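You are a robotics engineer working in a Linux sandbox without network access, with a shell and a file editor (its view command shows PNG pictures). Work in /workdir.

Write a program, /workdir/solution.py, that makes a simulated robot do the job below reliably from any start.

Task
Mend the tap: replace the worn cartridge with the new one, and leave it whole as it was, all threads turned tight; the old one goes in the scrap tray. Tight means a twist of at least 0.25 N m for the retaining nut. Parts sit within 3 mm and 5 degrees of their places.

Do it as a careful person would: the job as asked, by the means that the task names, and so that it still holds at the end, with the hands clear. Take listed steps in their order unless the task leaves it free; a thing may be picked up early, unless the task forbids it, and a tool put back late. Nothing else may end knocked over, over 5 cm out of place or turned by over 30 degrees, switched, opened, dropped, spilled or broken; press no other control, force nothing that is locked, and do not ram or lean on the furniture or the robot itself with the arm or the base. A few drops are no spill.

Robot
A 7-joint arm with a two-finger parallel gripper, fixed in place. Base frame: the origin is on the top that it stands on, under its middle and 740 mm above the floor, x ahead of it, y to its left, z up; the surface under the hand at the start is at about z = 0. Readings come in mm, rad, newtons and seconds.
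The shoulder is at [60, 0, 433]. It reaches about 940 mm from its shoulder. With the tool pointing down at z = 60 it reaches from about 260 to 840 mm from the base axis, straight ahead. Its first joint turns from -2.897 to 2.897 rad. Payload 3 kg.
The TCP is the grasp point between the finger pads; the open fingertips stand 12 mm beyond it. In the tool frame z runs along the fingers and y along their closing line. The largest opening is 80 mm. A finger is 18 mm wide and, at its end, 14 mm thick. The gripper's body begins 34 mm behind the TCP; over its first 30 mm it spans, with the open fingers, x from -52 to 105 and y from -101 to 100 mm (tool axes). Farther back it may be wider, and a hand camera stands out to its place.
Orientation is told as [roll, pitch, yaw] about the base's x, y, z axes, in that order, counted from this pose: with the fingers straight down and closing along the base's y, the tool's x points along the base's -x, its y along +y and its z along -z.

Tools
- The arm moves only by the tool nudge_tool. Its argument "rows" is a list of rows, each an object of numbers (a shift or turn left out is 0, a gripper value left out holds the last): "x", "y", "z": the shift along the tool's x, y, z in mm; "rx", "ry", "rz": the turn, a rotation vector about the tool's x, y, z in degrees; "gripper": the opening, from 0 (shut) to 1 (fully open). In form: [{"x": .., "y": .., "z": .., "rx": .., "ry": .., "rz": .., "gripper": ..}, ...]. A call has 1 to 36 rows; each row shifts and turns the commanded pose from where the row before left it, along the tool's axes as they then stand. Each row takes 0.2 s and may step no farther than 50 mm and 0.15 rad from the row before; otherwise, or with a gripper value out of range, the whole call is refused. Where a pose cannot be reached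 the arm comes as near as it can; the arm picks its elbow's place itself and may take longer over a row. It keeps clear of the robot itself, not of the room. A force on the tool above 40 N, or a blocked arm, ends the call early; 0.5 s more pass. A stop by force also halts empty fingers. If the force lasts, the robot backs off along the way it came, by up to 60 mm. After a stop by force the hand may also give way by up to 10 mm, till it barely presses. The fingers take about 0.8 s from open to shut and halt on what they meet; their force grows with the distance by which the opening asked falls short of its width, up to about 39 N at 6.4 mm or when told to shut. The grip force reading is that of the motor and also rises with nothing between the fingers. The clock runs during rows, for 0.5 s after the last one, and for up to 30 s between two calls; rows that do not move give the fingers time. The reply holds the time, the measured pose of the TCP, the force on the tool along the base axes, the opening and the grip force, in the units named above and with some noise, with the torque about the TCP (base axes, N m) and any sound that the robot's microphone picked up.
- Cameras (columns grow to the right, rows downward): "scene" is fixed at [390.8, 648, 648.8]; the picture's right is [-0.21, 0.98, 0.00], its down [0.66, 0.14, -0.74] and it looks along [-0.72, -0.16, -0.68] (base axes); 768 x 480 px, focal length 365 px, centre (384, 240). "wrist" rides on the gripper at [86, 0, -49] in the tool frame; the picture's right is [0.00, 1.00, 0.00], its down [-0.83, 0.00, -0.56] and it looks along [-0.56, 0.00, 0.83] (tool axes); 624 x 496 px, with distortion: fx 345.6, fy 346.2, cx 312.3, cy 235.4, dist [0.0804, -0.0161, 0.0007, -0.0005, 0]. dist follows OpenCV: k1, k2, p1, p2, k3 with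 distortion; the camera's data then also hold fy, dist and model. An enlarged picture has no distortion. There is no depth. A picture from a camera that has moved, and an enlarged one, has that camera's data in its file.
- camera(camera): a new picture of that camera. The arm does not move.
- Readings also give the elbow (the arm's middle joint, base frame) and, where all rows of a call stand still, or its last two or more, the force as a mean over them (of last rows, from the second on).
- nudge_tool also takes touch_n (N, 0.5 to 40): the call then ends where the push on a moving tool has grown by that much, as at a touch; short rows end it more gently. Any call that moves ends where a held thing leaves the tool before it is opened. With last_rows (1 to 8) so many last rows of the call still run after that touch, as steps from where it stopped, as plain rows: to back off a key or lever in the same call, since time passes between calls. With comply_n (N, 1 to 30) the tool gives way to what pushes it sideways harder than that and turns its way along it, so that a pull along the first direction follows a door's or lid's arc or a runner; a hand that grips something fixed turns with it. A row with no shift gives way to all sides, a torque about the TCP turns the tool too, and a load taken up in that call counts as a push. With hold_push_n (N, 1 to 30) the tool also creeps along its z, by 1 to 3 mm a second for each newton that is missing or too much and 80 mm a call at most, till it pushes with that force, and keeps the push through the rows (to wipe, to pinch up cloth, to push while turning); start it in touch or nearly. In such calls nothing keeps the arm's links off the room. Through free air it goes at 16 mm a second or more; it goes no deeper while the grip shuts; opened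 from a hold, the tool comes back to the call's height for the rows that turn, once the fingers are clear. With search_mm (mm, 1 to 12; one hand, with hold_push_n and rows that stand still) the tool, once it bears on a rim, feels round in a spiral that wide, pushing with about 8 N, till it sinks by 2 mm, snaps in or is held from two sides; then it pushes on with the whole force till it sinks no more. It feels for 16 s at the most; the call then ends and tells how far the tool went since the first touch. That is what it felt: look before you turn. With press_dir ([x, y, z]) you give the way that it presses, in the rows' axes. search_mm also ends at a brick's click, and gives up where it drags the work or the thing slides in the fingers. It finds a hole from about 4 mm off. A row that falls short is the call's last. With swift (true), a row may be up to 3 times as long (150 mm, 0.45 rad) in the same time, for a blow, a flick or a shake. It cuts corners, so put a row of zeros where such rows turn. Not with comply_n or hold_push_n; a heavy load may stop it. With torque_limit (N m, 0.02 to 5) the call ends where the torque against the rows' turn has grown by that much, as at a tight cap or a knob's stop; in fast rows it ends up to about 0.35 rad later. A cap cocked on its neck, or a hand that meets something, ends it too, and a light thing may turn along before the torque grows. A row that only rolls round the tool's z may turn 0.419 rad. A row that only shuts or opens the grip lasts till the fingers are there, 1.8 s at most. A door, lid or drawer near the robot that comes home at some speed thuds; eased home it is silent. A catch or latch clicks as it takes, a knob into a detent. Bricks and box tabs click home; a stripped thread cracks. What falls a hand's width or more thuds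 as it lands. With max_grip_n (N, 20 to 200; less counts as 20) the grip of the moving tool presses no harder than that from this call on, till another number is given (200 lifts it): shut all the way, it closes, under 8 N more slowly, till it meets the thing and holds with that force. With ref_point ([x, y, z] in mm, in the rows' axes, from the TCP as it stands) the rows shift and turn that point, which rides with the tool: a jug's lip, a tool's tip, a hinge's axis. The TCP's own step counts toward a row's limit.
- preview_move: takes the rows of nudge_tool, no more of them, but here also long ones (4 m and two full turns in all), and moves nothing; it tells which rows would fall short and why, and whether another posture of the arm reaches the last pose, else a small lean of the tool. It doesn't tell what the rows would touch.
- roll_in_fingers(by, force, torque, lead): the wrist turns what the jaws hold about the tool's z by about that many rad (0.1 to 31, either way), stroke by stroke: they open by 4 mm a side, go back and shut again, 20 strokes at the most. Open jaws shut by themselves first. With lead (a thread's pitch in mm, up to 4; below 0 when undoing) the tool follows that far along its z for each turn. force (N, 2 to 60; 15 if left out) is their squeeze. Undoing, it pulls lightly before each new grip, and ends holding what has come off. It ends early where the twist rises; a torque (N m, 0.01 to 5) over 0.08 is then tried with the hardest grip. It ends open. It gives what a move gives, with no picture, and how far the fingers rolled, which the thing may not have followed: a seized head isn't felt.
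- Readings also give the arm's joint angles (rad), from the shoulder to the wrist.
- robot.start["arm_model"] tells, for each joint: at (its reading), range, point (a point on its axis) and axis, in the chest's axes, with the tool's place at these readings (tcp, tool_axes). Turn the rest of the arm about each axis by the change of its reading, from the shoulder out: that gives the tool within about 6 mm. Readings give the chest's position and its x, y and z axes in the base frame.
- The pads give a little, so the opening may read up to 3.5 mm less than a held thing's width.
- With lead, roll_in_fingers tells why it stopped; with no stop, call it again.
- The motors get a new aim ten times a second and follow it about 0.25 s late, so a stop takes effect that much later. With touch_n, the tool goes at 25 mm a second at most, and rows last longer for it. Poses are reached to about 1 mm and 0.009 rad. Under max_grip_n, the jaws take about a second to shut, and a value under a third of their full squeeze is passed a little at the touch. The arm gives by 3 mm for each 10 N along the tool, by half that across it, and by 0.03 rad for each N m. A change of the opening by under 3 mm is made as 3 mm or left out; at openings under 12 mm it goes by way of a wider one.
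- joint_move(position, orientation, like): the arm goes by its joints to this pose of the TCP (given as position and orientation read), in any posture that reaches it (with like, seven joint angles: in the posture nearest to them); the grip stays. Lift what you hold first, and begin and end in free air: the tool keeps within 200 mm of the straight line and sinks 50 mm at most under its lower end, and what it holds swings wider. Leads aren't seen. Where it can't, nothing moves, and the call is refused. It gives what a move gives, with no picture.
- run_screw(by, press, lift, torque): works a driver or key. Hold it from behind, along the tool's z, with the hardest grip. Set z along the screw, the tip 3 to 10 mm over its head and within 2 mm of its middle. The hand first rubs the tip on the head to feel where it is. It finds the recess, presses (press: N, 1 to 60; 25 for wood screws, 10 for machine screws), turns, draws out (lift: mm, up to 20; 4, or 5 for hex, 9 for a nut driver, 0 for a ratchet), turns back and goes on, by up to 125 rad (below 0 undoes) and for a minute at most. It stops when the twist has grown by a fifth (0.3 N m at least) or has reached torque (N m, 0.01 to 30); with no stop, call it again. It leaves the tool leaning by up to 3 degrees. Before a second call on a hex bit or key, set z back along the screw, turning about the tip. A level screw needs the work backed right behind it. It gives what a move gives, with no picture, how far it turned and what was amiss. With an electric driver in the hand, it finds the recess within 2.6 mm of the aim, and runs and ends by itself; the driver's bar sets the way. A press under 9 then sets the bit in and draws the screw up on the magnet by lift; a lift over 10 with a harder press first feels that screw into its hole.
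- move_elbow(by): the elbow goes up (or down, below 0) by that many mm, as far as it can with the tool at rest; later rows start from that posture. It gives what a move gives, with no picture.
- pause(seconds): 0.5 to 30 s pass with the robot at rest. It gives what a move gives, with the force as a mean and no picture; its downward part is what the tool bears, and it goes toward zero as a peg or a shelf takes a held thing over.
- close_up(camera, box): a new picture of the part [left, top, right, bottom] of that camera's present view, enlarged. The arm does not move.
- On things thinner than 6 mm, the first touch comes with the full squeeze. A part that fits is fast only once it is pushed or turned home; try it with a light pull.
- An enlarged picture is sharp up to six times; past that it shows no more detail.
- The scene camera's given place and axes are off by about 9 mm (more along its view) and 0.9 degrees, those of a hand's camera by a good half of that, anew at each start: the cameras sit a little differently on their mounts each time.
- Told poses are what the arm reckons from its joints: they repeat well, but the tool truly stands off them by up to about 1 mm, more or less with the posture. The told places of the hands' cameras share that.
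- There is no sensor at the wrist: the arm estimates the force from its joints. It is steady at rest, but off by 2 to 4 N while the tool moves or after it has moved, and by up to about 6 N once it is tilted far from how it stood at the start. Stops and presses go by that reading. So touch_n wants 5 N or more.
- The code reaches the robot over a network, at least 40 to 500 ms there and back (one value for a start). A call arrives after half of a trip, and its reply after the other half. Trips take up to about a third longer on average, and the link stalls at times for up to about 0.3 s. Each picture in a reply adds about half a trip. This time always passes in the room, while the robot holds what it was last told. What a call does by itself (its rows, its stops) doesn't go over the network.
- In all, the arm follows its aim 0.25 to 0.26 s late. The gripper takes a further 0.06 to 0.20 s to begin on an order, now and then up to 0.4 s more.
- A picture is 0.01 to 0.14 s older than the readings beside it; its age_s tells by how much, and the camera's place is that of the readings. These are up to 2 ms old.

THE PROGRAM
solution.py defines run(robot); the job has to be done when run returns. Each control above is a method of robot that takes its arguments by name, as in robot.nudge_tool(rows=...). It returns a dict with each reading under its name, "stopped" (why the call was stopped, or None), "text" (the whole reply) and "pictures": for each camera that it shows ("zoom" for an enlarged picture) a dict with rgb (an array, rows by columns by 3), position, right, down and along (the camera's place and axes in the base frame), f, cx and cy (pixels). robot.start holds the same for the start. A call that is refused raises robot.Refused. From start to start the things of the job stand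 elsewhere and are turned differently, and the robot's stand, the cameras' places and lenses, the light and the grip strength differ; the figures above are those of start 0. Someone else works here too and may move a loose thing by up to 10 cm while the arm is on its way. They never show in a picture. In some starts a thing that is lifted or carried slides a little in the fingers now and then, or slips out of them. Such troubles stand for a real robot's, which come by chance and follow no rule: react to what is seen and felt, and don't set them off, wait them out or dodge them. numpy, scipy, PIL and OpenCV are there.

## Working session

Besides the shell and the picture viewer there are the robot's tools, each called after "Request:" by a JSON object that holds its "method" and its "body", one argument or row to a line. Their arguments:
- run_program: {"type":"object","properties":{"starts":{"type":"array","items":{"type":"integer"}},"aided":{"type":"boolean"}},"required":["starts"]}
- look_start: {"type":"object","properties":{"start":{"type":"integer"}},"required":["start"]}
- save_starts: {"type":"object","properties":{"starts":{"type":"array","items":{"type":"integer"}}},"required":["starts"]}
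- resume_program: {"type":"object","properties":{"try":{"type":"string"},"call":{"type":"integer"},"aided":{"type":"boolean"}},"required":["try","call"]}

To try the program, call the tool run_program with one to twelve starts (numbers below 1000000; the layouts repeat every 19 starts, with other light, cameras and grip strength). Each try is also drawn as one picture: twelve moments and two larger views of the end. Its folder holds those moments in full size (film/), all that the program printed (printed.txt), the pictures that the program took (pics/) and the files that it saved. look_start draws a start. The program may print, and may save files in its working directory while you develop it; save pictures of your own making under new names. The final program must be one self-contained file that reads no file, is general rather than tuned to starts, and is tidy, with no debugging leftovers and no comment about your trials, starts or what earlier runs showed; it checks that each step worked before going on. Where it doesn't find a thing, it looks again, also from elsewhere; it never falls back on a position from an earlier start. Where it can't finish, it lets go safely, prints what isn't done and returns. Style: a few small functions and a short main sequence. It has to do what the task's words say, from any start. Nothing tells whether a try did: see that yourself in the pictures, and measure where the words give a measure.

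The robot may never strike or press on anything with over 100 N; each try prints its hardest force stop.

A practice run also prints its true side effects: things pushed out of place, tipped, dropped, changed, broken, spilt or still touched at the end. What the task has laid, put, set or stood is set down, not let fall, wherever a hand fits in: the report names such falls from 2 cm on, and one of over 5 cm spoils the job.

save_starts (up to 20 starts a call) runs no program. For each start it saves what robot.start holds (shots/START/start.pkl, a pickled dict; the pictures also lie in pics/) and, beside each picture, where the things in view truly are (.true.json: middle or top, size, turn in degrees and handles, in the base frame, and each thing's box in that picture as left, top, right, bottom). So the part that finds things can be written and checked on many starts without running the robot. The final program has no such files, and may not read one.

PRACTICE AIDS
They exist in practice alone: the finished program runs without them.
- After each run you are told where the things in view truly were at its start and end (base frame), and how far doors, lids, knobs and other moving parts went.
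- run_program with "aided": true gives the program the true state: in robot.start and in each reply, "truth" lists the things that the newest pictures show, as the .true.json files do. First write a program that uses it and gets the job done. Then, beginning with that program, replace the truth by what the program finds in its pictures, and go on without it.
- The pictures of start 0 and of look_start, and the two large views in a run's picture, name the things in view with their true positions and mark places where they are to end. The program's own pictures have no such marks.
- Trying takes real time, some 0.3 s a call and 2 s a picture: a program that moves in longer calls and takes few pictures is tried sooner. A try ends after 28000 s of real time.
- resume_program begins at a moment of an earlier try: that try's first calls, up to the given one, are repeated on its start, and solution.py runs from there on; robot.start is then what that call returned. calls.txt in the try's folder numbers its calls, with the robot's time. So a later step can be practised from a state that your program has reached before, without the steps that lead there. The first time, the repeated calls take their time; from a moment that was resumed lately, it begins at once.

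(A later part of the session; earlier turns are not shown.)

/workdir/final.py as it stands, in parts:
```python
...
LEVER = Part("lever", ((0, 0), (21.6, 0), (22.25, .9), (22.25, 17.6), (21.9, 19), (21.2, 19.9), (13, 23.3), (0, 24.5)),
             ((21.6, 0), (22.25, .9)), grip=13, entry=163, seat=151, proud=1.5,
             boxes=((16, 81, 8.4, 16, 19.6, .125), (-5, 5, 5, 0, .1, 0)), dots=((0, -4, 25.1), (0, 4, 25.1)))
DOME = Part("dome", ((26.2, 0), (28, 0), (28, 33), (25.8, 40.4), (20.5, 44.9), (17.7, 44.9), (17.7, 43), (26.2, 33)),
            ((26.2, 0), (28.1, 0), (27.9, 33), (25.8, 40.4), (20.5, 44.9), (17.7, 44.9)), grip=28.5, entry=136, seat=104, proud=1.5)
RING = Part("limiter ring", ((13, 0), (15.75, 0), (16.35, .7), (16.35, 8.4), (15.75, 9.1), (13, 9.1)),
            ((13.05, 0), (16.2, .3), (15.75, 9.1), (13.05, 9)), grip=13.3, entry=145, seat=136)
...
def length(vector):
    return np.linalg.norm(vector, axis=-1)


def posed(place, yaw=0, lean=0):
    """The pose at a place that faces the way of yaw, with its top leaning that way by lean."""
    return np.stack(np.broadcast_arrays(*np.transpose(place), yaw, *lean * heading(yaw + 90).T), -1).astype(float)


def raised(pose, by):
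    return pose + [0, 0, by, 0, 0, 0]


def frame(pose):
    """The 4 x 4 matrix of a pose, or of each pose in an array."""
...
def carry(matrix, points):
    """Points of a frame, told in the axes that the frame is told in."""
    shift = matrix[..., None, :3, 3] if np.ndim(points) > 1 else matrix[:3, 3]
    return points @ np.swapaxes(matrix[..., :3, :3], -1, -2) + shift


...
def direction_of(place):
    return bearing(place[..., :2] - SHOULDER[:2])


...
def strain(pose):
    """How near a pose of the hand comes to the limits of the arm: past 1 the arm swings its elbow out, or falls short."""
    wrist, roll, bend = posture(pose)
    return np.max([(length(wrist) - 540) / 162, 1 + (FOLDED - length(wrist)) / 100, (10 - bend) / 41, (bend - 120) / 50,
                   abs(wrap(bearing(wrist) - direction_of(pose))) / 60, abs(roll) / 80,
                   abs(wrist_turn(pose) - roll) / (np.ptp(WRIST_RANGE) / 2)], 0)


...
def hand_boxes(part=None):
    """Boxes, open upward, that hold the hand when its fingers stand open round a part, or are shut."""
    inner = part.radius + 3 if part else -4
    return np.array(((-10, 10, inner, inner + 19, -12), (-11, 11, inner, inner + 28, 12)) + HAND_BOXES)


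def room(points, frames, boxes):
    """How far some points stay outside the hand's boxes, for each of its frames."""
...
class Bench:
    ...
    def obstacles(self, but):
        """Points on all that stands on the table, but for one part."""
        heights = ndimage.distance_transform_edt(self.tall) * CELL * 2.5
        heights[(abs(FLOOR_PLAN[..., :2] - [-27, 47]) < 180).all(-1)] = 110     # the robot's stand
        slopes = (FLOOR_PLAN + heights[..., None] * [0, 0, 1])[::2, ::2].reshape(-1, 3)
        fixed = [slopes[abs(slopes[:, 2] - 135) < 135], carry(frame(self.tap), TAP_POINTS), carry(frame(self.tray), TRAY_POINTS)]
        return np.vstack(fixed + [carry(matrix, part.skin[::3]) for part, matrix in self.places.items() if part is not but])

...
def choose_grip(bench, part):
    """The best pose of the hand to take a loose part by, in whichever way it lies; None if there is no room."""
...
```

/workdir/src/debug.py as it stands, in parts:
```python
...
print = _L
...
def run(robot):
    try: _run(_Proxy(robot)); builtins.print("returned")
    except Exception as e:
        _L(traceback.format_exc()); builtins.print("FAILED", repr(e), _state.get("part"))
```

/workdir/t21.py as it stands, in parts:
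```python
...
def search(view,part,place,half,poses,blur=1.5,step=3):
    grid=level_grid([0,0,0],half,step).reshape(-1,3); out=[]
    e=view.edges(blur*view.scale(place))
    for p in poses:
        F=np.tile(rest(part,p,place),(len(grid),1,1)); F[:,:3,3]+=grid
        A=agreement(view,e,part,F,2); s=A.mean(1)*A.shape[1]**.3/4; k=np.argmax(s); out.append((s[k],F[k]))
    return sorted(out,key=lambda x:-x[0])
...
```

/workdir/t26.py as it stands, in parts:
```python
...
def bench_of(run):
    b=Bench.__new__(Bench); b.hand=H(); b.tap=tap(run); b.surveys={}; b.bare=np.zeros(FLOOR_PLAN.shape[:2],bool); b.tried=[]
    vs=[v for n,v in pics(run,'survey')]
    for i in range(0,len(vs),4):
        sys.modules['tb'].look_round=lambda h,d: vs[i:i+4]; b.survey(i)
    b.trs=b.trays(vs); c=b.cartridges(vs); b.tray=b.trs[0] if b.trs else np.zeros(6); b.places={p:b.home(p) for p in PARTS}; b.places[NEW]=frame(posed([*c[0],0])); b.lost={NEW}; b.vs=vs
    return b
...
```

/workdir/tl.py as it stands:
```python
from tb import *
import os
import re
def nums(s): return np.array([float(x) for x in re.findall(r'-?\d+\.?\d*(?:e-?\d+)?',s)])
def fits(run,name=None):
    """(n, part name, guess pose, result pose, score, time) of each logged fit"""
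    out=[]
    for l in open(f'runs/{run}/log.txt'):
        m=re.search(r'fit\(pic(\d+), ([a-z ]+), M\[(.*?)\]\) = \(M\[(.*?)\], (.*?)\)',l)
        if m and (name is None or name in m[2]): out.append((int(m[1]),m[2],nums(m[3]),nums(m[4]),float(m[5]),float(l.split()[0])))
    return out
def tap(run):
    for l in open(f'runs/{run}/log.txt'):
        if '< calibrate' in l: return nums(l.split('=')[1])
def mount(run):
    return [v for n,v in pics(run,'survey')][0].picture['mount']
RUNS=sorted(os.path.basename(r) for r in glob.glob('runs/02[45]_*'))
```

```bash
cd /workdir; cat lg lq; ./lq 036_start13 835 1030 170 | grep -v "pic$\|preview" | head -90
```

```text
#!/bin/sh
# lg RUN FROM_T TO_T [width]
awk -v a=$2 -v b=$3 '$1+0>=a && $1+0<=b' runs/$1/log.txt | sed 's/stopped in row/STOP/; s/the force on the tool changed by as much as was asked.*/touch/; s/; the commanded pose.*//; s/  */ /g; s/retaining //g; s/limiter //g' | cut -c1-${4:-200}
#!/bin/sh
# lq RUN FROM TO : condensed log
./lg $1 $2 $3 260 | grep -v "glance\|> watch\|pic$\|move_e0\|< examine\|draw_back\|let_go\|> recover\|> hover\|> grasp\|settled\|> set_down\|> locate" | awk '!(/nudge/ && !/STOP|heard|out of/)' | sed 's/ q3 [-0-9.]*//; s/ Tz [-0-9.]*//; s/Trying again, as/!!/; s/(pic[0-9]*, pic[0-9]*, \(pic[0-9]*\))/\1/; s/, M\[[^]]*\]) = / = /; s/{.touch_n.: \([0-9]*\)}/t\1/' | cut -c1-${4:-170}
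 840.0 #360 nudge_5 [320.5 315.9 236.6 170.1 -0.2 0. ] F [0.1, -0.5, -0.3] gap 64.4 e6 {'heard': 'thud'}
 840.0 INJECT nut [-50. 34. 235.]
 841.7 !! a part slipped out of the fingers.
 844.6 > examine(nut, [321.33 314.98 0. ])
 848.7 #366 pic | ring [489.0, 271.0, 5.0] y147 t180 z0.0 | nut [269.0, 368.0, 14.0] y-135 t180 z0.0
 866.0 < recognise(pic376, nut, [321.33 314.98 0. ]) = (1.77, M[326.88 274.74 37.5 135.15 -66.28 -66.31]) cpu 14
 899.1 > examine(nut, [275. 365. 0.])
 919.8 < recognise(pic398, nut, [275. 365. 0.]) = (3.77, M[270.37 366.45 27.2 -69.9 167.6 65.35]) cpu 15
 919.8 > pick_up(nut)
 919.8 < choose_grip(nut) = [271.03 366.18 14.69 159.99 3.31 9.36]
 946.3 < fit((pic404), nut = (3.59, M[270.98 366.32 28.25 42.6 167.6 65.35])
 957.6 #410 pic | nut [279.0, 364.0, 235.0] y-135 t180 z221.0
 957.6 < fit((pic410), nut = (4.09, M[278.77 364.01 248.16 67.46 141.87 95. ])
 957.6 < fit((pic410), nut = (4.07, M[278.72 364.01 248.12 80.92 129.14 110.6 ])
 957.6 < measure(nut) = True M[ 5.88 -0.2 11.7 -23. -4.65 -169.41]
 957.6 < choose_spot(nut, arr) = ([685. 345. 0.], _) cpu 19
 983.8 #414 pic | nut [691.0, 334.0, 234.0] y-161 t115 z198.0
 983.8 < fit((pic415), nut = (4.26, M[684.95 345.64 238.23 100.26 99.7 57.9 ])
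 983.8 < fit((pic415), nut = (4.25, M[684.95 345.64 238.24 100.28 99.69 57.92])
 983.8 < measure(nut) = True M[ 5.68 -0.14 12.13 -20.56 -1.02 -170.46]
 994.8 #418 nudge_15 t5 [690.9 335. 31.4 120. -47.8 -27.5] F [1.3, 1.5, 2.4] gap 49.3 e140 STOP 13: touch
 997.1 #419 nudge_2 [690.1 334.1 31.4 119.9 -47.8 -27.4] F [1.7, 1.8, 1.7] gap 65.3 e141 {'heard': 'thud, thud, thud'}
 999.0 #420 nudge_5 [666.5 376.7 65.9 119.9 -47.8 -27.4] F [2.5, 1.8, 0.5] gap 65.3 e142 {'heard': 'thud'}
1001.4 > do(worn cartridge)
1001.4 > take_off(worn cartridge)
1019.1 > find_tray()
1020.9 #431 nudge_4 [378.7 274.7 240.1 86.3 -0.1 0.4] F [0.1, 1.1, -0.7] gap 49.7 e0 {'heard': 'thud'}
1020.9 INJECT worn cartridge [ 8. 40. 235.]
1022.6 !! a part slipped out of the fingers.
1025.7 > examine(worn cartridge, [379.79 273.73 0. ])
1028.2 #436 pic | cartridge [380.0, 274.0, 67.0] y49 t0 z30.0
```

```bash
cd /workdir; ./lg 036_start7 215 270 200 | grep -v "pic$\|glance\|watch" | head -40; echo; ./lq 036_start7 60 160 200 | head -40
```

```text
 216.2 #132 nudge_6 [370.9 139.1 164.5 69. 0. 0. ] F [0.2, -0.3, -2.0] Tz 0.1 gap 31.7 q3 0.0 e-1 
 217.2 #133 nudge_2 [370.1 138.8 194.3 69. 0. 0.1] F [0.0, 0.5, -1.0] Tz 0.03 gap 31.7 q3 0.0 e0 
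 217.2 > set_down(ring, arr, 3)
 217.2 #134 pic | ring [370.0, 139.0, 184.0] y45 t0 z179.0 | dome [534.0, 151.0, 22.0] y141 t0 z0.0
 217.2 < fit((pic134), ring, M[371.26 138.44 178.5 -45. -0.09 0.05]) = (3.40, M[371.31 138.58 179. -45. -0.08 -0.14])
 217.2 < fit((pic134), ring, M[371.26 138.44 178.5 -45. -0.09 0.05]) = (3.40, M[371.31 138.58 179. -45. -0.09 -0.16])
 217.2 < measure(ring) = True M[ 0.06 0. -13.37 -114.01 -0.18 -0.08]
 217.2 #135 preview ok
 217.2 #136 preview ok
 217.2 #137 preview ok
 217.2 #138 preview ok
 217.2 #139 preview ok
 217.2 < choose_spot(ring, arr) = ([610. 225. 0.], _)
 221.2 #140 nudge_6 [454.9 171.2 194.1 44.4 0.2 -0.2] F [0.2, -0.4, -0.2] Tz 0.09 gap 47.6 q3 0.0 e0 {'heard': 'thud'}
 221.2 INJECT ring [ 32. 73. 193.]
 222.4 #141 nudge_1 [454.9 171.2 194.1 44.4 0.2 -0.2] F [0.0, -0.5, -0.2] Tz 0.09 gap 0.0 q3 0.0 e0 
 222.4 Trying again, as a part slipped out of the fingers.
 222.4 > recover(ring)
 223.4 #142 nudge_2 [454.9 171.2 194.1 44.4 0.2 -0.2] F [0.3, -0.5, -0.3] Tz 0.09 gap 0.0 q3 0.0 e0 
 223.4 > let_go()
 224.8 #143 nudge_2 [454.9 171.2 194. 44.4 0.2 -0.2] F [-0.2, -0.4, -0.2] Tz 0.08 gap 16.1 q3 0.0 e0 
 224.8 > draw_back()
 226.0 #144 nudge_3 [455. 171. 236.5 44.5 0.2 -0.2] F [0.3, -0.6, -1.9] Tz 0.01 gap 16.1 q3 0.0 e0 
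 226.0 > locate(ring)
 226.0 > examine(ring, [455.91 170.59 0. ])
 229.0 #145 nudge_12 [482.2 141.1 236.7 131.2 -0. 0.3] F [0.2, -0.5, -0.8] Tz 0.03 gap 16.1 q3 0.0 e0 
 229.0 #146 pic | ring [477.0, 176.0, 5.0] y-75 t180 z0.0
 232.1 #148 nudge_10 [492.1 185.5 236.3 200.9 0.1 -0.1] F [-0.6, -1.2, 0.1] Tz 0.07 gap 16.1 q3 0.2 e-7 
 240.3 #151 nudge_36 [439.7 208.2 237. -66.5 -0.2 0.2] F [1.4, -0.9, -1.2] Tz 0.02 gap 16.1 q3 -0.0 e0 
 240.3 < recognise((pic147, pic150, pic153), ring, [455.91 170.59 0. ]) = (3.39, M[478.23 174.89 9.27 156.94 -84.61 155.32]) cpu 11
 240.3 < examine = (3.39, M[478.23 174.89 9.27 156.94 -84.61 155.32])
 240.3 < settled(ring, M[ 478.23 174.89 9.27 -122.81 -84.61 155.32]) = M[478.67 175.13 0. 179.93 0. 0. ]
 240.3 > pick_up(ring)
 240.3 < choose_grip(ring) = None
 240.3 > drag(ring)
 240.3 < choose_drag(ring) = (None, [ 8.28 -30.91 0. 0. 0. 0. ])
 240.3 Trying again, as the hand cannot get at the ring.
 240.3 > recover(ring)
 240.3 > let_go()
 251.8 #154 nudge_2 [439.8 208.1 237. -66.8 -0.2 0.1] F [0.6, -0.9, -0.8] Tz -0.05 gap 32.0 q3 -0.0 e0 

 60.6 #45 nudge_6 [371. 138.6 179.3 134.9 0.1 0.1] F [-0.3, -0.9, -2.4] gap 44.7 e0 {'heard': 'pop'}
 61.4 #47 pic | lever [391.0, 118.0, 196.0] y45 t0 z180.0
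 61.4 < fit((pic47), lever = (2.62, M[370.73 138.34 179.51 -45.42 -0.9 -0.44])
 61.4 < fit((pic47), lever = (2.71, M[370.8 138.33 179.44 -45.16 -1.64 -1.21])
 61.4 < fit((pic47), lever = (2.66, M[370.73 138.33 179.46 -45.28 -1.38 -0.85])
 61.4 < fit((pic47), lever = (2.70, M[370.79 138.33 179.43 -45.17 -1.64 -1.19])
 61.4 < measure(lever) = True M[ 0.2 0.24 -13.14 179.67 0.39 0.95]
 61.4 #48 preview ok
 61.4 #49 preview ok
 61.4 < choose_spot(lever, arr) = ([610. 345. 0.], _)
 64.8 #50 nudge_9 [536.3 270.5 195. 155.1 -0.2 0.5] F [-0.1, -2.1, -0.4] gap 60.6 e-15 {'heard': 'thud'}
 64.8 INJECT lever [ 24. 196. 193.]
 66.3 !! a part slipped out of the fingers.
 69.7 > examine(lever, [537.33 269.84 0. ])
 70.9 #56 pic | lever [573.0, 223.0, 15.0] y81 t0 z0.0
 73.9 #59 pic | ring [370.0, 139.0, 140.0] y45 t0 z136.0 | cartridge [371.0, 138.0, 129.0] y45 t0 z92.0
 82.9 < recognise(pic64, lever, [537.33 269.84 0. ]) = (2.26, M[544.28 227.64 18.32 85.08 151.59 89.7 ]) cpu 11
 82.9 > pick_up(lever)
 82.9 #65 preview ok
 82.9 < choose_grip(lever) = [544.45 227.35 13.33 146. 2.26 6.33]
 105.0 < fit((pic69), lever = (1.61, M[543.69 228. 18.32 82.38 155.65 82.47])
 105.0 !! the lever has been moved.
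 110.1 > examine(lever, [544.28 227.64 0. ])
 123.1 < recognise(pic82, lever, [544.28 227.64 0. ]) = (3.67, M[544.88 227.07 -0.74 -8.03 0.08 -0.82]) cpu 16
 123.1 > pick_up(lever)
 123.1 #83 preview ok
 123.1 < choose_grip(lever) = [544.88 227.07 13. 151.97 0. 0. ]
 149.4 < fit((pic88), lever = (3.28, M[544.21 226.85 0. -9.06 0. 0. ])
 157.5 #94 pic | lever [572.0, 223.0, 196.0] y81 t0 z180.0
 157.5 < fit((pic94), lever = (3.11, M[542.75 227.26 179.6 -8.86 0.25 -0.17])
 157.5 < fit((pic94), lever = (3.11, M[542.74 227.27 179.6 -8.86 0.27 -0.19])
 157.5 < fit((pic94), lever = (3.11, M[542.74 227.27 179.59 -8.87 0.27 -0.2 ])
 157.5 < fit((pic94), lever = (3.11, M[542.74 227.27 179.59 -8.87 0.28 -0.2 ])
 157.5 < measure(lever) = True M[ 0.24 0. -12.44 -159.93 -0.27 0.05]
 157.5 #95 preview ok
 157.5 #96 preview ok
 157.5 < choose_spot(lever, arr) = ([610. 345. 0.], _)
```

```bash
cd /workdir; export OMP_NUM_THREADS=1; cat > t43.py <<'E'
from t26 import *
b=bench_of('036_start7'); b.places[LEVER]=frame([610,345,0,5,0,0]); b.places[DOME]=frame([535,150,0,0,0,0]); b.places[RING]=frame([478.67,175.13,0,180,0,0])
part=RING; P=b.obstacles(part); M=b.places[part]; P=P[P[:,2]>1.5]; P=P[length(P[:,:2]-M[:2,3])<300]
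print(carry(np.linalg.inv(frame(b.tap)),M[:3,3]),direction_of(M[:3,3]),b.tap)
for yaw in range(0,360,15):
    out=[]
    for z,bx in ((13.3,hand_boxes(part)),(21,hand_boxes())):
        p=posed(M[:3,3]+[0,0,z],np.array([yaw])); W=np.vstack([p,raised(p,60),raised(p,110),raised(p,200)])
        out+=[room(P,frame(W),bx).round(),[int(room(P,frame(p),[k])[0]) for k in bx]]
    print(yaw,*out,strain(W).round(2).max())
import cProfile; cProfile.run('b.places[LEVER]=frame([600,330,0,5,0,0]); choose_grip(b,LEVER)','tmp/prof')
import pstats; pstats.Stats('tmp/prof').sort_stats('cumtime').print_stats(12)
E
python3 t43.py | cut -c1-170 | grep -v "^$"
```

```text
[ 49.49 101.7    0.  ] 22.699597619783066 [371.74 138.27   0.   -45.03   0.     0.  ]
0 [-9. -1. 17. 72.] [-8, -2, 3, 2, 20, -2, 21, 22] [-2. -1. 20. 73.] [7, 5, 3, 10, 25, -2, 29, 30] 0.47
15 [-6. -6.  4. 78.] [-6, -2, 3, 2, 20, -6, 21, 22] [-6. -6. 11. 79.] [5, 5, 10, 10, 28, -6, 29, 30] 0.36
30 [-7. -7.  9. 76.] [-2, -2, 2, 2, 20, -6, 24, 22] [-7. -5. 11. 76.] [3, 5, 10, 10, 28, -6, 29, 30] 0.26
45 [-8. 11. 24. 67.] [-3, -7, 2, 2, 20, -5, 31, 22] [-6. 11. 31. 73.] [6, 5, 10, 10, 28, -5, 31, 30] 0.2
60 [-9. 16. 35. 63.] [-4, -9, 2, 2, 20, -5, 14, 22] [-5. 26. 37. 64.] [10, 9, 10, 10, 27, -5, 15, 30] 0.2
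75 [-10.  13.  21.  52.] [-2, -9, 2, 2, 20, -5, -6, 22] [-6. 13. 27. 67.] [12, 9, 10, 10, 26, -5, -6, 30] 0.2
90 [-14.  -8.   7.  57.] [-2, -4, -8, 5, 20, 5, -14, 22] [-14.  -8.  10.  73.] [12, 6, -8, 10, 27, 5, -14, 30] 0.2
105 [-14. -13.   6.  62.] [-2, -4, -14, 12, 20, 14, -13, 22] [-14. -12.   6.  74.] [10, 6, -14, 14, 27, 22, -12, 30] 0.26
120 [-15. -10.   5.  60.] [-3, -4, -11, 17, 20, 14, -14, 22] [-14. -10.   5.  73.] [7, 6, -11, 22, 28, 22, -14, 30] 0.36
135 [-20.   1.  13.  55.] [-4, -4, -11, 17, 20, 14, -20, 22] [-15.   1.  19.  73.] [3, 5, -11, 25, 28, 22, -15, 30] 0.46
150 [-11.  13.  22.  55.] [-4, -4, -10, 17, 14, 14, -8, 22] [-11.  15.  29.  63.] [5, 5, -10, 19, 14, 22, -8, 30] 0.57
165 [-9. 14. 25. 65.] [-8, -2, -6, 17, 13, 14, 10, 22] [-6. 14. 29. 72.] [7, 5, -6, 21, 13, 22, 11, 30] 0.67
180 [-9. 15. 37. 72.] [-8, -2, 3, 17, 14, 14, 21, 22] [ 4. 23. 38. 73.] [7, 5, 3, 20, 14, 22, 23, 30] 0.77
195 [-6. 17. 39. 78.] [-6, -2, 3, 17, 14, 14, 21, 22] [ 5. 23. 43. 79.] [5, 5, 10, 21, 14, 22, 28, 30] 0.88
210 [-3. 16. 39. 76.] [-2, -2, 2, 10, 19, 15, 21, 22] [ 4. 24. 41. 76.] [3, 5, 10, 13, 19, 22, 27, 30] 0.98
225 [-8. 16. 32. 67.] [-3, -7, 2, 3, 18, 18, 18, 22] [ 5. 19. 33. 73.] [6, 5, 10, 10, 18, 23, 18, 30] 1.08
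240 [-9. 12. 22. 63.] [-4, -9, 2, 2, 10, 21, 2, 22] [ 3. 12. 24. 64.] [10, 9, 10, 10, 10, 24, 2, 30] 1.19
255 [-16.   8.  21.  52.] [-2, -9, 2, 2, 12, 21, -15, 22] [-15.  13.  27.  67.] [12, 9, 10, 10, 12, 25, -15, 30] 1.19
270 [-18.  -8.   7.  57.] [-2, -4, -8, 2, 12, 18, -18, 22] [-15.  -8.  10.  73.] [12, 6, -8, 10, 12, 22, -15, 30] 1.09
285 [-14. -13.   6.  62.] [-2, -4, -14, 2, 16, 19, -13, 22] [-14. -12.   6.  74.] [10, 6, -14, 10, 16, 22, -12, 30] 0.98
300 [-15. -10.   5.  60.] [-3, -4, -11, 2, 20, 23, -14, 22] [-14. -10.   5.  73.] [7, 6, -11, 10, 26, 26, -14, 30] 0.88
315 [-15.   1.  13.  55.] [-4, -4, -11, 2, 20, 29, -14, 22] [-11.   1.  19.  73.] [3, 5, -11, 10, 28, 31, -11, 30] 0.78
330 [-11.  15.  25.  55.] [-4, -4, -10, 2, 20, 29, 4, 22] [-11.  23.  29.  63.] [5, 5, -10, 10, 23, 34, 4, 30] 0.67
345 [-9. 15. 33. 65.] [-8, -2, -6, 2, 20, 23, 21, 22] [-6. 23. 37. 72.] [7, 5, -6, 10, 25, 23, 23, 30] 0.57
Fri Dec 25 20:29:30 2026    tmp/prof
         51002 function calls in 0.251 seconds
   Ordered by: cumulative time
   List reduced from 160 to 12 due to restriction <12>
   ncalls  tottime  percall  cumtime  percall filename:lineno(function)
        1    0.000    0.000    0.251    0.251 {built-in method builtins.exec}
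        1    0.000    0.000    0.250    0.250 <string>:1(<module>)
        1    0.001    0.001    0.250    0.250 <string>:158(choose_grip)
      180    0.001    0.000    0.106    0.001 <string>:149(grip_merit)
        1    0.000    0.000    0.104    0.104 <string>:98(ease)
        2    0.027    0.013    0.104    0.052 <string>:82(room)
      180    0.006    0.000    0.091    0.001 <string>:111(setting)
     1318    0.058    0.000    0.058    0.000 {method 'reduce' of 'numpy.ufunc' objects}
      388    0.052    0.000    0.053    0.000 <string>:141(carry)
      193    0.039    0.000    0.039    0.000 <string>:110(frame)
```

```bash
cd /workdir; ./lq 036_start13 1025 1500 190 | grep -v "preview\|examine" | cut -c1-190 | head -64
```

```text
1028.2 #436 pic | cartridge [380.0, 274.0, 67.0] y49 t0 z30.0
1042.0 #442 pic | nut [1362.0, -282.0, -726.0] y-87 t0 z-740.0
1042.0 < recognise(pic443, worn cartridge, [379.79 273.73 0. ]) = (2.63, M[379.96 274.39 30.12 -41.2 0.01 0.05]) cpu 23
1042.0 > pick_up(worn cartridge)
1042.0 < choose_grip(worn cartridge) = [379.96 274.39 74.3 18.8 0. 0. ]
1073.6 < fit((pic448), worn cartridge = (1.54, M[380.03 274.52 30. -41.48 0. 0. ])
1073.6 !! the worn cartridge has been moved.
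1097.3 < recognise(pic460, worn cartridge, [379.96 274.39 0. ]) = (2.64, M[380.06 274.22 29.74 -40.65 -0.04 0.07]) cpu 23
1097.3 > pick_up(worn cartridge)
1097.3 < choose_grip(worn cartridge) = [380.06 274.22 74.3 19.35 0. 0. ]
1127.2 < fit((pic465), worn cartridge = (1.67, M[380.21 274.58 30. -45.72 0. 0. ])
1127.2 !! the worn cartridge has been moved.
1151.1 < recognise(pic477, worn cartridge, [380.06 274.22 0. ]) = (2.66, M[380.04 274.46 30.13 -40.46 -0.02 0.1 ]) cpu 21
1151.1 > pick_up(worn cartridge)
1151.1 < choose_grip(worn cartridge) = [380.04 274.46 74.3 19.54 0. 0. ]
1181.4 < fit((pic482), worn cartridge = (1.66, M[380.13 274.58 30. -44.13 0. 0. ])
1181.4 !! the worn cartridge has been moved.
1205.5 < recognise(pic494, worn cartridge, [380.04 274.46 0. ]) = (2.67, M[379.96 274.46 30.05 -40.95 -0.02 0.05]) cpu 21
1205.5 > pick_up(worn cartridge)
1205.5 < choose_grip(worn cartridge) = [379.96 274.46 74.3 19.05 0. 0. ]
1233.8 < fit((pic499), worn cartridge = (1.63, M[380.05 274.46 30. -39.87 0. 0. ])
1233.8 !! the worn cartridge has been moved.
1257.6 < recognise(pic511, worn cartridge, [379.96 274.46 0. ]) = (2.71, M[380.01 274.48 29.92 -41.17 0.05 0.07]) cpu 20
1257.6 > pick_up(worn cartridge)
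1257.6 < choose_grip(worn cartridge) = [380.01 274.48 74.3 18.83 0. 0. ]
1286.3 < fit((pic516), worn cartridge = (1.60, M[380.37 274.61 30. -40.32 0. 0. ])
1286.3 !! the worn cartridge has been moved.
1309.8 < recognise(pic528, worn cartridge, [380.01 274.48 0. ]) = (2.66, M[380.01 274.41 30.01 -41.12 -0.01 0.08]) cpu 16
1309.8 > pick_up(worn cartridge)
1309.8 < choose_grip(worn cartridge) = [380.01 274.41 74.3 18.88 0. 0. ]
1334.2 < fit((pic533), worn cartridge = (1.76, M[380.28 274.3 30. -45.49 0. 0. ])
1344.8 > find_tray()
1347.7 #540 pic | cartridge [530.0, 355.0, 293.0] y119 t0 z256.0
1347.7 < fit((pic541), worn cartridge = (3.23, M[529.76 354.25 255.3 25.31 -0.5 -0.05])
1347.7 < fit((pic541), worn cartridge = (3.24, M[529.76 354.25 255.29 25.35 -0.51 -0.05])
1347.7 < fit((pic541), worn cartridge = (3.24, M[529.77 354.26 255.29 25.44 -0.51 -0.05])
1347.7 < fit((pic541), worn cartridge = (3.24, M[529.77 354.26 255.29 25.44 -0.51 -0.05])
1347.7 < measure(worn cartridge) = True M[ -0.51 -0.09 -43.77 -59.69 0.08 0.27]
1347.7 < choose_spot(worn cartridge, arr) = ([537.77 399.65 4. ], _)
1353.8 #544 pic | cartridge [538.0, 399.0, 214.0] y34 t0 z177.0
1353.8 < fit((pic545), worn cartridge = (3.62, M[538.27 399.79 176.82 -60.6 0.03 0.36])
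1353.8 < fit((pic545), worn cartridge = (3.61, M[538.27 399.79 176.82 -60.75 0.03 0.36])
1353.8 < fit((pic545), worn cartridge = (3.63, M[538.26 399.78 176.83 -64.51 0.02 0.35])
1353.8 < fit((pic545), worn cartridge = (3.63, M[538.26 399.78 176.83 -64.52 0.02 0.35])
1353.8 < measure(worn cartridge) = True M[ -0.52 -0.08 -43.79 -60.91 0.1 0.28]
1364.8 #548 nudge_16 t5 [537.6 401.3 49.6 0.2 -0.1 -0. ] F [0.3, 0.3, 0.4] gap 33.5 e61 STOP 12: touch
1370.6 > find_tray()
1373.9 #553 pic | cartridge [537.0, 400.0, 41.0] y34 t0 z4.0
1373.9 > do(new cartridge)
1392.7 < recognise(pic563, new cartridge, [590. 590. 0.]) = (3.93, M[593.92 599.26 -0.39 143.77 0.13 -0.15]) cpu 17
1392.7 > pick_up(new cartridge)
1392.7 < choose_grip(new cartridge) = [591.55 596.04 39.23 53.77 24.2 -17.73]
1419.3 < fit((pic569), new cartridge = (3.23, M[593.29 598.91 0. 142.97 0. 0. ])
1430.3 > insert(new cartridge)
1430.3 #575 pic | cartridge [574.0, 577.0, 233.0] y-127 t0 z196.0
1430.3 < fit((pic575), new cartridge = (3.35, M[576.38 575.47 196.1 143.29 0.43 -0.49])
1430.3 < fit((pic575), new cartridge = (3.33, M[576.39 575.46 196.1 143.8 0.41 -0.5 ])
1430.3 < fit((pic575), new cartridge = (3.33, M[576.36 575.5 196.11 141.93 0.57 -0.44])
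1430.3 < fit((pic575), new cartridge = (3.37, M[576.42 575.44 196.09 145.69 0.31 -0.57])
1430.3 < measure(new cartridge) = True M[-15.07 -0.2 -36.15 90.29 -0.18 29.3 ]
1430.3 !! the new cartridge does not lie right in the fingers.
1433.1 < fit((pic577), new cartridge = (3.34, M[576.27 575.45 195.98 143.6 0.36 -0.44])
1433.1 < fit((pic577), new cartridge = (3.34, M[576.26 575.44 195.97 143.74 0.35 -0.44])
1433.1 < fit((pic577), new cartridge = (3.33, M[576.27 575.45 195.97 143.68 0.35 -0.44])
```

```bash
cd /workdir; for r in 036_start13 036_start6; do echo == $r; ./lg $r 0 1850 400 | grep "INJECT\|choose_spot\|choose_drag\|choose_grip\|Trying\|< settled" | grep -v "worn" | sed 's/Trying again, as/!!/; s/< //; s/, M\[[^]]*\])//; s/, arr//' | cut -c1-110; done | head -120
```

```text
== 036_start13
 82.4 choose_spot(lever) = ([385. 405. 0.], _)
 89.4 INJECT lever [-36. 81. 193.]
 91.1 !! a part slipped out of the fingers.
 164.0 settled(lever = M[403.46 362.17 22.24 45.16 51.88 72.65]
 164.0 choose_grip(lever) = [409.32 359.56 30.09 143.59 -2.08 12.94]
 202.5 choose_spot(lever) = ([520. 210. 0.], _) cpu 15
 235.8 settled(lever = M[520.16 209. 9.77 -89.91 -1.29 -26.9 ]
 260.0 choose_spot(dome) = ([310. 390. 0.], _)
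 263.4 INJECT dome [-41. 37. 208.]
 265.7 !! a part slipped out of the fingers.
 434.9 settled(dome = M[329.32 472.59 28.1 -40.32 -68.63 58.23]
 434.9 choose_grip(dome) = None
 434.9 choose_drag(dome) = ([341.14 491.89 66.95 135. 14.14 14.14], [ 16. -27.71 0. 0. 0. 0. ])
 472.0 !! the dome had to be drawn into the open.
 491.0 settled(dome = M[332.98 469.23 28.1 -40.98 -67.96 59.02]
 491.0 choose_grip(dome) = [350.96 480.78 38.49 49.02 19.66 22.66]
 524.6 choose_spot(dome) = ([340. 405. 0.], _)
 541.3 settled(dome = M[ 339.44 405.92 28.1 -119.17 -0.28 89.89]
 561.7 choose_spot(ring) = ([490. 270. 0.], _) cpu 4
 569.4 INJECT ring [ 6. 11. 193.]
 570.9 !! a part slipped out of the fingers.
 666.7 settled(ring = M[450.63 301.53 0. 179.94 0. 0. ]
 666.7 choose_grip(ring) = [ 450.63 301.53 13.3 -170.06 0. 0. ]
 699.8 choose_spot(ring) = ([490. 270. 0.], _) cpu 3
 718.8 settled(ring = M[489.41 270.6 0. 79.72 0. 0. ]
 831.5 choose_spot(nut) = ([295. 375. 0.], _) cpu 3
 840.0 INJECT nut [-50. 34. 235.]
 841.7 !! a part slipped out of the fingers.
 919.8 settled(nut = M[270.37 366.45 28.25 42.6 167.6 65.35]
 919.8 choose_grip(nut) = [271.03 366.18 14.69 159.99 3.31 9.36]
 957.6 choose_spot(nut) = ([685. 345. 0.], _) cpu 19
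 994.8 settled(nut = M[685.61 345.52 34.23 99.92 99.99 57.51]
1022.6 !! a part slipped out of the fingers.
1392.7 settled(new cartridge = M[593.92 599.26 0. 143.77 0. 0. ]
1392.7 choose_grip(new cartridge) = [591.55 596.04 39.23 53.77 24.2 -17.73]
1430.3 !! the new cartridge does not lie right in the fingers.
1433.1 choose_spot(new cartridge) = ([415. 480. 0.], _) cpu 4
1455.2 settled(new cartridge = M[414.96 480.36 0. -74.5 0. 0. ]
1460.7 choose_grip(new cartridge) = [414.96 480.36 44.3 105.5 0. 0. ]
1486.8 INJECT new cartridge [-48. 122. 222.]
1488.9 !! a part slipped out of the fingers.
1571.1 settled(new cartridge = M[423.75 363.33 17.46 -42.62 -63.48 63.32]
1571.1 choose_grip(new cartridge) = None
1571.1 choose_drag(new cartridge) = ([446.19 385.83 47.04 0. 0. 0. ], [-22.63 -22.63 0. 0. 0. 0. ])
1615.0 !! the new cartridge had to be drawn into the open.
1636.4 settled(new cartridge = M[425.12 361.19 17.5 -33.7 -63.47 63.5 ]
1636.4 choose_grip(new cartridge) = None
1636.4 choose_drag(new cartridge) = ([448.89 382.02 47.14 165. -0. -0. ], [-27.71 -16. 0. 0. 0. 0. ])
1684.4 !! the new cartridge had to be drawn into the open.
1702.3 settled(new cartridge = M[418.95 358.4 17.48 -32.9 -62.84 63.51]
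1702.3 choose_grip(new cartridge) = [440.68 379.2 29.64 44.5 9.2 -5.9 ]
1745.1 !! the new cartridge does not lie right in the fingers.
1748.1 choose_spot(new cartridge) = ([460. 540. 0.], _) cpu 7
1770.7 settled(new cartridge = M[460.14 540.41 17.54 -81.23 0.25 90.06]
1798.6 settled(new cartridge = M[459.55 539.03 17.62 -79.25 0.17 90.18]
1798.6 choose_grip(new cartridge) = [ 497.88 537. 27.71 -177.2 9.9 30.32]
1838.9 !! the new cartridge does not lie right in the fingers.
1841.9 choose_spot(new cartridge) = ([445. 300. 0.], _) cpu 7
== 036_start6
 70.3 choose_spot(lever) = ([445. 480. 0.], _)
 87.5 settled(lever = M[445.02 479.94 0. -29.12 0. 0. ]
 109.0 choose_spot(dome) = ([490. 165. 0.], _)
 127.0 settled(dome = M[ 489.95 165.36 0. -137.18 0. 0. ]
 148.9 choose_spot(ring) = ([250. 315. 0.], _)
 157.6 INJECT ring [-121. 37. 193.]
 159.3 !! a part slipped out of the fingers.
 183.8 settled(ring = M[ 270.22 293.64 0. -179.93 0. 0. ]
 183.8 choose_grip(ring) = [270.22 293.64 13.3 -19.93 0. 0. ]
 213.2 choose_spot(ring) = ([625. 300. 0.], _) cpu 3
 234.3 settled(ring = M[ 624.98 300.04 0. -159.99 0. 0. ]
 348.9 choose_spot(nut) = ([265. 285. 0.], _)
 355.3 INJECT nut [-56. 19. 235.]
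 357.0 !! a part slipped out of the fingers.
 428.2 settled(nut = M[208.54 333.53 0. -0. 0. 0. ]
 428.2 choose_grip(nut) = [209.07 333.09 25.47 140. 3.21 3.83]
 461.4 choose_spot(nut) = ([250. 285. 0.], _)
 475.7 settled(nut = M[250.8 285.32 0. 25.03 0. 0. ]
 500.4 !! a part slipped out of the fingers.
 675.6 settled(new cartridge = M[347.64 370.82 0. 48.44 0. 0. ]
 675.6 choose_grip(new cartridge) = [ 347.64 370.82 44.3 -141.56 0. 0. ]
 722.9 INJECT new cartridge [-50. 74. 223.]
 724.6 !! a part slipped out of the fingers.
 796.4 settled(new cartridge = M[305.56 283.63 17.48 159.71 -89.73 1.22]
 796.4 choose_grip(new cartridge) = [306.1 318.63 25.16 89.31 -19.73 0.74]
 834.2 !! the new cartridge does not lie right in the fingers.
 837.3 choose_spot(new cartridge) = ([550. 210. 0.], _) cpu 5
 861.7 settled(new cartridge = M[549.89 210.13 17.51 55.17 23.34 87.01]
 887.6 settled(new cartridge = M[549.8 209.61 17.47 57.89 23.98 86.73]
 887.6 choose_grip(new cartridge) = [585. 200.71 24.36 162.76 2.19 30.57]
 936.1 !! the new cartridge does not lie right in the fingers.
 939.2 choose_spot(new cartridge) = ([280. 375. 0.], _) cpu 7
 965.4 settled(new cartridge = M[281.05 375.16 1.65 -85.28 1.44 -5.22]
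 992.1 settled(new cartridge = M[279.58 374.92 0. -88.26 0. 0. ]
 992.1 choose_grip(new cartridge) = [279.58 374.92 44.3 151.74 0. 0. ]
1077.8 choose_grip(nut) = [250.8 285.32 25.5 175.03 0. 0. ]
1103.1 INJECT nut [-119. 18. 206.]
1104.8 !! a part slipped out of the fingers.
1176.0 settled(nut = M[228.91 231.93 0. -0. 0. 0. ]
1176.0 choose_grip(nut) = [228.91 231.93 25.5 180. 0. 0. ]
1344.5 choose_grip(ring) = [624.98 300.04 13.3 -19.99 0. 0. ]
1370.1 INJECT ring [ 6. 19. 193.]
1371.7 !! a part slipped out of the fingers.
1539.8 settled(ring = M[419.79 260.56 11.18 -30.25 27.4 -66.2 ]
1539.8 choose_grip(ring) = None
1539.8 choose_drag(ring) = (None, [27.71 16. 0. 0. 0. 0. ])
1539.8 !! the hand cannot get at the ring.
1709.9 settled(ring = M[421. 259.54 15.26 149.69 27.28 -66.22]
1709.9 choose_grip(ring) = None
1709.9 choose_drag(ring) = (None, [27.71 16. 0. 0. 0. 0. ])
1709.9 !! the hand cannot get at the ring.
```

```bash
cd /workdir; ./lg 036_start13 436 480 170 | grep "nudge" | tail -9;  ./lg 036_start13 1600 1690 170 | grep "touch_n"; ./lg 036_start6 1372 3100 220 | grep "touch_n\|| ring\|choose_drag\|Trying" | sed 's/| [^r][^|]*//g' | cut -c1-170 | head -50
```

```text
 458.8 #186 nudge_23 [350.4 483. 236.3 135. 14.4 14.2] F [0.1, -2.0, -1.5] Tz -0.1 gap 0.0 q3 0.3 e-38 
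 460.7 #187 nudge_5 [350.3 482.7 105.8 134.8 14.3 14.3] F [-0.7, -1.1, -1.2] Tz -0.1 gap 0.0 q3 0.3 e-61 
 463.0 #188 nudge_2 {'touch_n': 8} [341.8 490.7 74.4 134.8 14.3 14.3] F [0.7, -1.5, -1.8] Tz 0.15 gap 0.0 q3 0.3 e-67 
 465.2 #189 nudge_11 {'touch_n': 6} [340.6 492. 70.2 134.8 14.3 14.3] F [-0.8, -2.6, -1.6] Tz -0.01 gap 0.0 q3 0.3 e-69 STOP 6: touch
 468.0 #190 nudge_9 {'touch_n': 15} [356.3 464.1 70.7 134.8 14.1 13.8] F [-1.1, -0.6, -1.9] Tz -0.28 gap 0.0 q3 0.3 e-69 
 470.1 #191 nudge_5 [370.9 450.2 127.2 134.8 14.1 13.8] F [-1.9, -0.5, -2.6] Tz -0.14 gap 0.0 q3 0.3 e-60 
 472.0 #192 nudge_5 [370.8 450. 237.1 134.8 14. 13.7] F [-0.6, -0.4, -3.5] Tz -0.33 gap 0.0 q3 0.3 e-39 
 474.0 #193 nudge_2 [370.7 450.3 236.9 134.8 14.1 13.8] F [-0.7, -0.5, -3.4] Tz -0.33 gap 16.0 q3 0.3 e-39 
 476.1 #194 nudge_6 [367.5 467.3 236.7 170.8 0.2 0.1] F [-0.8, -1.6, -0.3] Tz -0.13 gap 16.0 q3 0.2 e-19 
1605.4 #641 nudge_2 {'touch_n': 8} [444.9 386.1 55. -0. 0.1 0.1] F [0.6, 0.6, -0.3] Tz -0.01 gap 0.0 q3 -0.2 e59 
1608.2 #642 nudge_11 {'touch_n': 6} [445. 385.4 46.6 -0. 0. 0.1] F [0.3, 0.5, 1.2] Tz 0.11 gap 0.0 q3 -0.2 e59 STOP 9: touch
1610.9 #643 nudge_9 {'touch_n': 15} [422.3 363.6 46.6 -0. 0.1 0.1] F [1.4, 0.9, -1.0] Tz -0.25 gap 0.0 q3 -0.2 e54 
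1674.9 #662 nudge_2 {'touch_n': 8} [447.7 382.8 54.3 165. 0.1 0.1] F [0.7, -0.5, 0.3] Tz -0.02 gap 0.0 q3 -0.0 e9 
1677.5 #663 nudge_10 {'touch_n': 6} [448.3 383.2 46.5 165. 0.1 0.1] F [1.1, 0.1, 0.9] Tz -0.06 gap 0.0 q3 -0.0 e8 STOP 9: touch
1680.2 #664 nudge_9 {'touch_n': 15} [420.1 366.3 46.6 165. 0.1 0.1] F [2.1, 0.4, 0.3] Tz -0.07 gap 0.0 q3 -0.0 e7 
1412.4 #627 pic | ring [2472.0, -177.0, -723.0] y177 t90 z-746.0
1539.8 < choose_drag(ring) = (None, [27.71 16. 0. 0. 0. 0. ])
1539.8 Trying again, as the hand cannot get at the ring.
1709.9 < choose_drag(ring) = (None, [27.71 16. 0. 0. 0. 0. ])
1709.9 Trying again, as the hand cannot get at the ring.
1887.6 < choose_drag(ring) = ([478.24 454.89 41.39 150. -0. -0. ], [ -8.28 -30.91 0. 0. 0. 0. ])
1913.2 #804 nudge_2 {'touch_n': 8} [476.5 455.2 49.4 150. 0. 0. ] F [0.8, 1.0, -0.7] Tz -0.06 gap 0.0 q3 0.1 e-22 
1916.4 #805 nudge_11 {'touch_n': 6} [477.4 454.7 34.4 150. 0. 0. ] F [1.6, -0.6, 0.6] Tz 0.03 gap 0.0 q3 0.1 e-22 
1918.9 #806 nudge_8 {'touch_n': 15} [468.6 424.3 33.6 150. 0. 0. ] F [-0.1, 0.6, -1.6] Tz -0.21 gap 0.0 q3 0.1 e-19 
1922.8 Trying again, as the ring had to be drawn into the open.
2089.7 < choose_drag(ring) = (None, [30.91 8.28 0. 0. 0. 0. ])
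2089.7 Trying again, as the hand cannot get at the ring.
2264.8 < choose_drag(ring) = (None, [27.71 16. 0. 0. 0. 0. ])
2264.8 Trying again, as the hand cannot get at the ring.
2572.7 < choose_drag(ring) = (None, [ 8.28 30.91 0. 0. 0. 0. ])
2572.7 Trying again, as the hand cannot get at the ring.
2742.0 < choose_drag(ring) = (None, [27.71 16. 0. 0. 0. 0. ])
2742.0 Trying again, as the hand cannot get at the ring.
2906.3 < choose_drag(ring) = ([396.99 301.41 49.06 120. -0. -0. ], [-32. 0. 0. 0. 0. 0.])
2929.6 #1183 nudge_2 {'touch_n': 8} [396.1 301.9 55.9 119.7 -0.2 0. ] F [0.6, 0.0, -2.0] Tz -0.06 gap 0.0 q3 -0.1 e49 
2932.6 #1184 nudge_10 {'touch_n': 6} [395.4 301.6 41.6 119.7 -0.2 0. ] F [-0.2, 0.6, -1.5] Tz -0.03 gap 0.0 q3 -0.1 e45 
2935.2 #1185 nudge_9 {'touch_n': 15} [363.4 301.7 41.1 120.2 -0. -0.2] F [1.9, 1.0, -2.1] Tz 0.06 gap 0.0 q3 -0.0 e38 
2939.2 Trying again, as the ring had to be drawn into the open.
2959.8 < choose_drag(ring) = ([396.07 301.69 49.09 210. 0. -0. ], [-32. 0. 0. 0. 0. 0.])
2984.5 #1206 nudge_2 {'touch_n': 8} [395.1 301.8 56.6 210. 0. 0. ] F [0.7, -0.2, -2.3] Tz -0.07 gap 0.0 q3 -0.1 e28 
2987.5 #1207 nudge_10 {'touch_n': 6} [395.1 302. 41.1 210. 0. 0. ] F [0.2, -0.2, -2.1] Tz -0.2 gap 0.0 q3 -0.0 e25 
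2990.2 #1208 nudge_9 {'touch_n': 15} [362.3 301.8 41.2 210. 0. 0. ] F [1.2, 0.3, -2.7] Tz -0.01 gap 0.0 q3 -0.0 e20 
2994.2 Trying again, as the ring had to be drawn into the open.
3014.6 < choose_drag(ring) = ([396.62 300.38 49.1 15. -0. 0. ], [-32. 0. 0. 0. 0. 0.])
3033.3 #1228 nudge_2 {'touch_n': 8} [395.5 301.1 55.9 15. 0.1 0.1] F [1.1, 1.6, -2.6] Tz -0.07 gap 0.0 q3 -0.2 e80 
3036.3 #1229 nudge_10 {'touch_n': 6} [395.3 301. 41. 15.1 0.1 0.1] F [1.2, 1.9, -1.2] Tz 0.02 gap 0.0 q3 -0.2 e76 
3039.1 #1230 nudge_9 {'touch_n': 15} [363.2 301. 41.2 15.1 0.1 0.1] F [1.9, 0.1, -2.2] Tz -0.12 gap 0.0 q3 -0.1 e68 
3043.2 Trying again, as the ring had to be drawn into the open.
```

```bash
cd /workdir; cat > t44.py <<'E'
import re,glob,numpy as np
T={}
for f in sorted(glob.glob('runs/03[016]*/log.txt')+glob.glob('runs/03[7-9]*/log.txt')+glob.glob('runs/04*/log.txt')+glob.glob('runs/028*/log.txt')):
    truth={}; part=None
    for l in open(f):
        for m in re.finditer(r'\| (\w+) \[([^\]]*)\]',l):
            truth.setdefault(m[1],[]).append(np.array(eval(m[2])))
        m=re.search(r'> examine\(([\w ]+),',l)
        if m: part=m[1]
        m=re.search(r'< examine = \(([-\d.]+), M\[([^\]]*)\]',l)
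        if m:
            p=np.array(m[2].split(),float)[:3]; k=part.split()[-1]; c=truth.get(k,[np.zeros(3)])[-(3 if k=='cartridge' else 1):]
            ok=min(np.linalg.norm(p-x) for x in c)<{'ring':9,'nut':18,'dome':27,'lever':40,'cartridge':42}[k]
            T.setdefault((k,ok),[]).append(float(m[1]))
for k in sorted(T):
    v=np.sort(T[k]); print(k,len(v),v[:12] if k[1] else v[-12:])
E
python3 t44.py
```

```text
('cartridge', np.False_) 35 [3.74 3.77 3.8  3.81 3.82 3.83 3.86 3.86 3.88 3.93 3.95 3.96]
('cartridge', np.True_) 34 [2.18 2.19 2.58 2.61 2.61 2.63 2.64 2.65 2.66 2.66 2.67 2.71]
('dome', np.False_) 149 [1.54 1.55 1.56 1.56 1.56 1.57 1.58 1.58 1.58 1.59 1.59 1.6 ]
('dome', np.True_) 6 [2.75 2.78 3.46 3.72 3.72 3.87]
('lever', np.False_) 4 [0.47 0.78 0.82 1.29]
('lever', np.True_) 23 [1.97 1.99 2.01 2.03 2.26 2.35 2.45 2.47 2.5  2.54 2.71 2.96]
('nut', np.False_) 179 [1.89 1.9  1.9  1.91 1.91 1.92 1.92 1.93 1.93 1.94 1.95 1.99]
('nut', np.True_) 9 [3.77 3.78 3.84 3.93 3.98 4.01 4.15 4.16 4.17]
('ring', np.False_) 91 [1.93 1.93 1.94 2.   2.   2.03 2.03 2.06 2.06 2.06 2.07 2.13]
('ring', np.True_) 38 [2.59 2.6  2.62 2.62 2.62 2.63 2.65 2.66 2.67 2.68 2.69 2.7 ]
```

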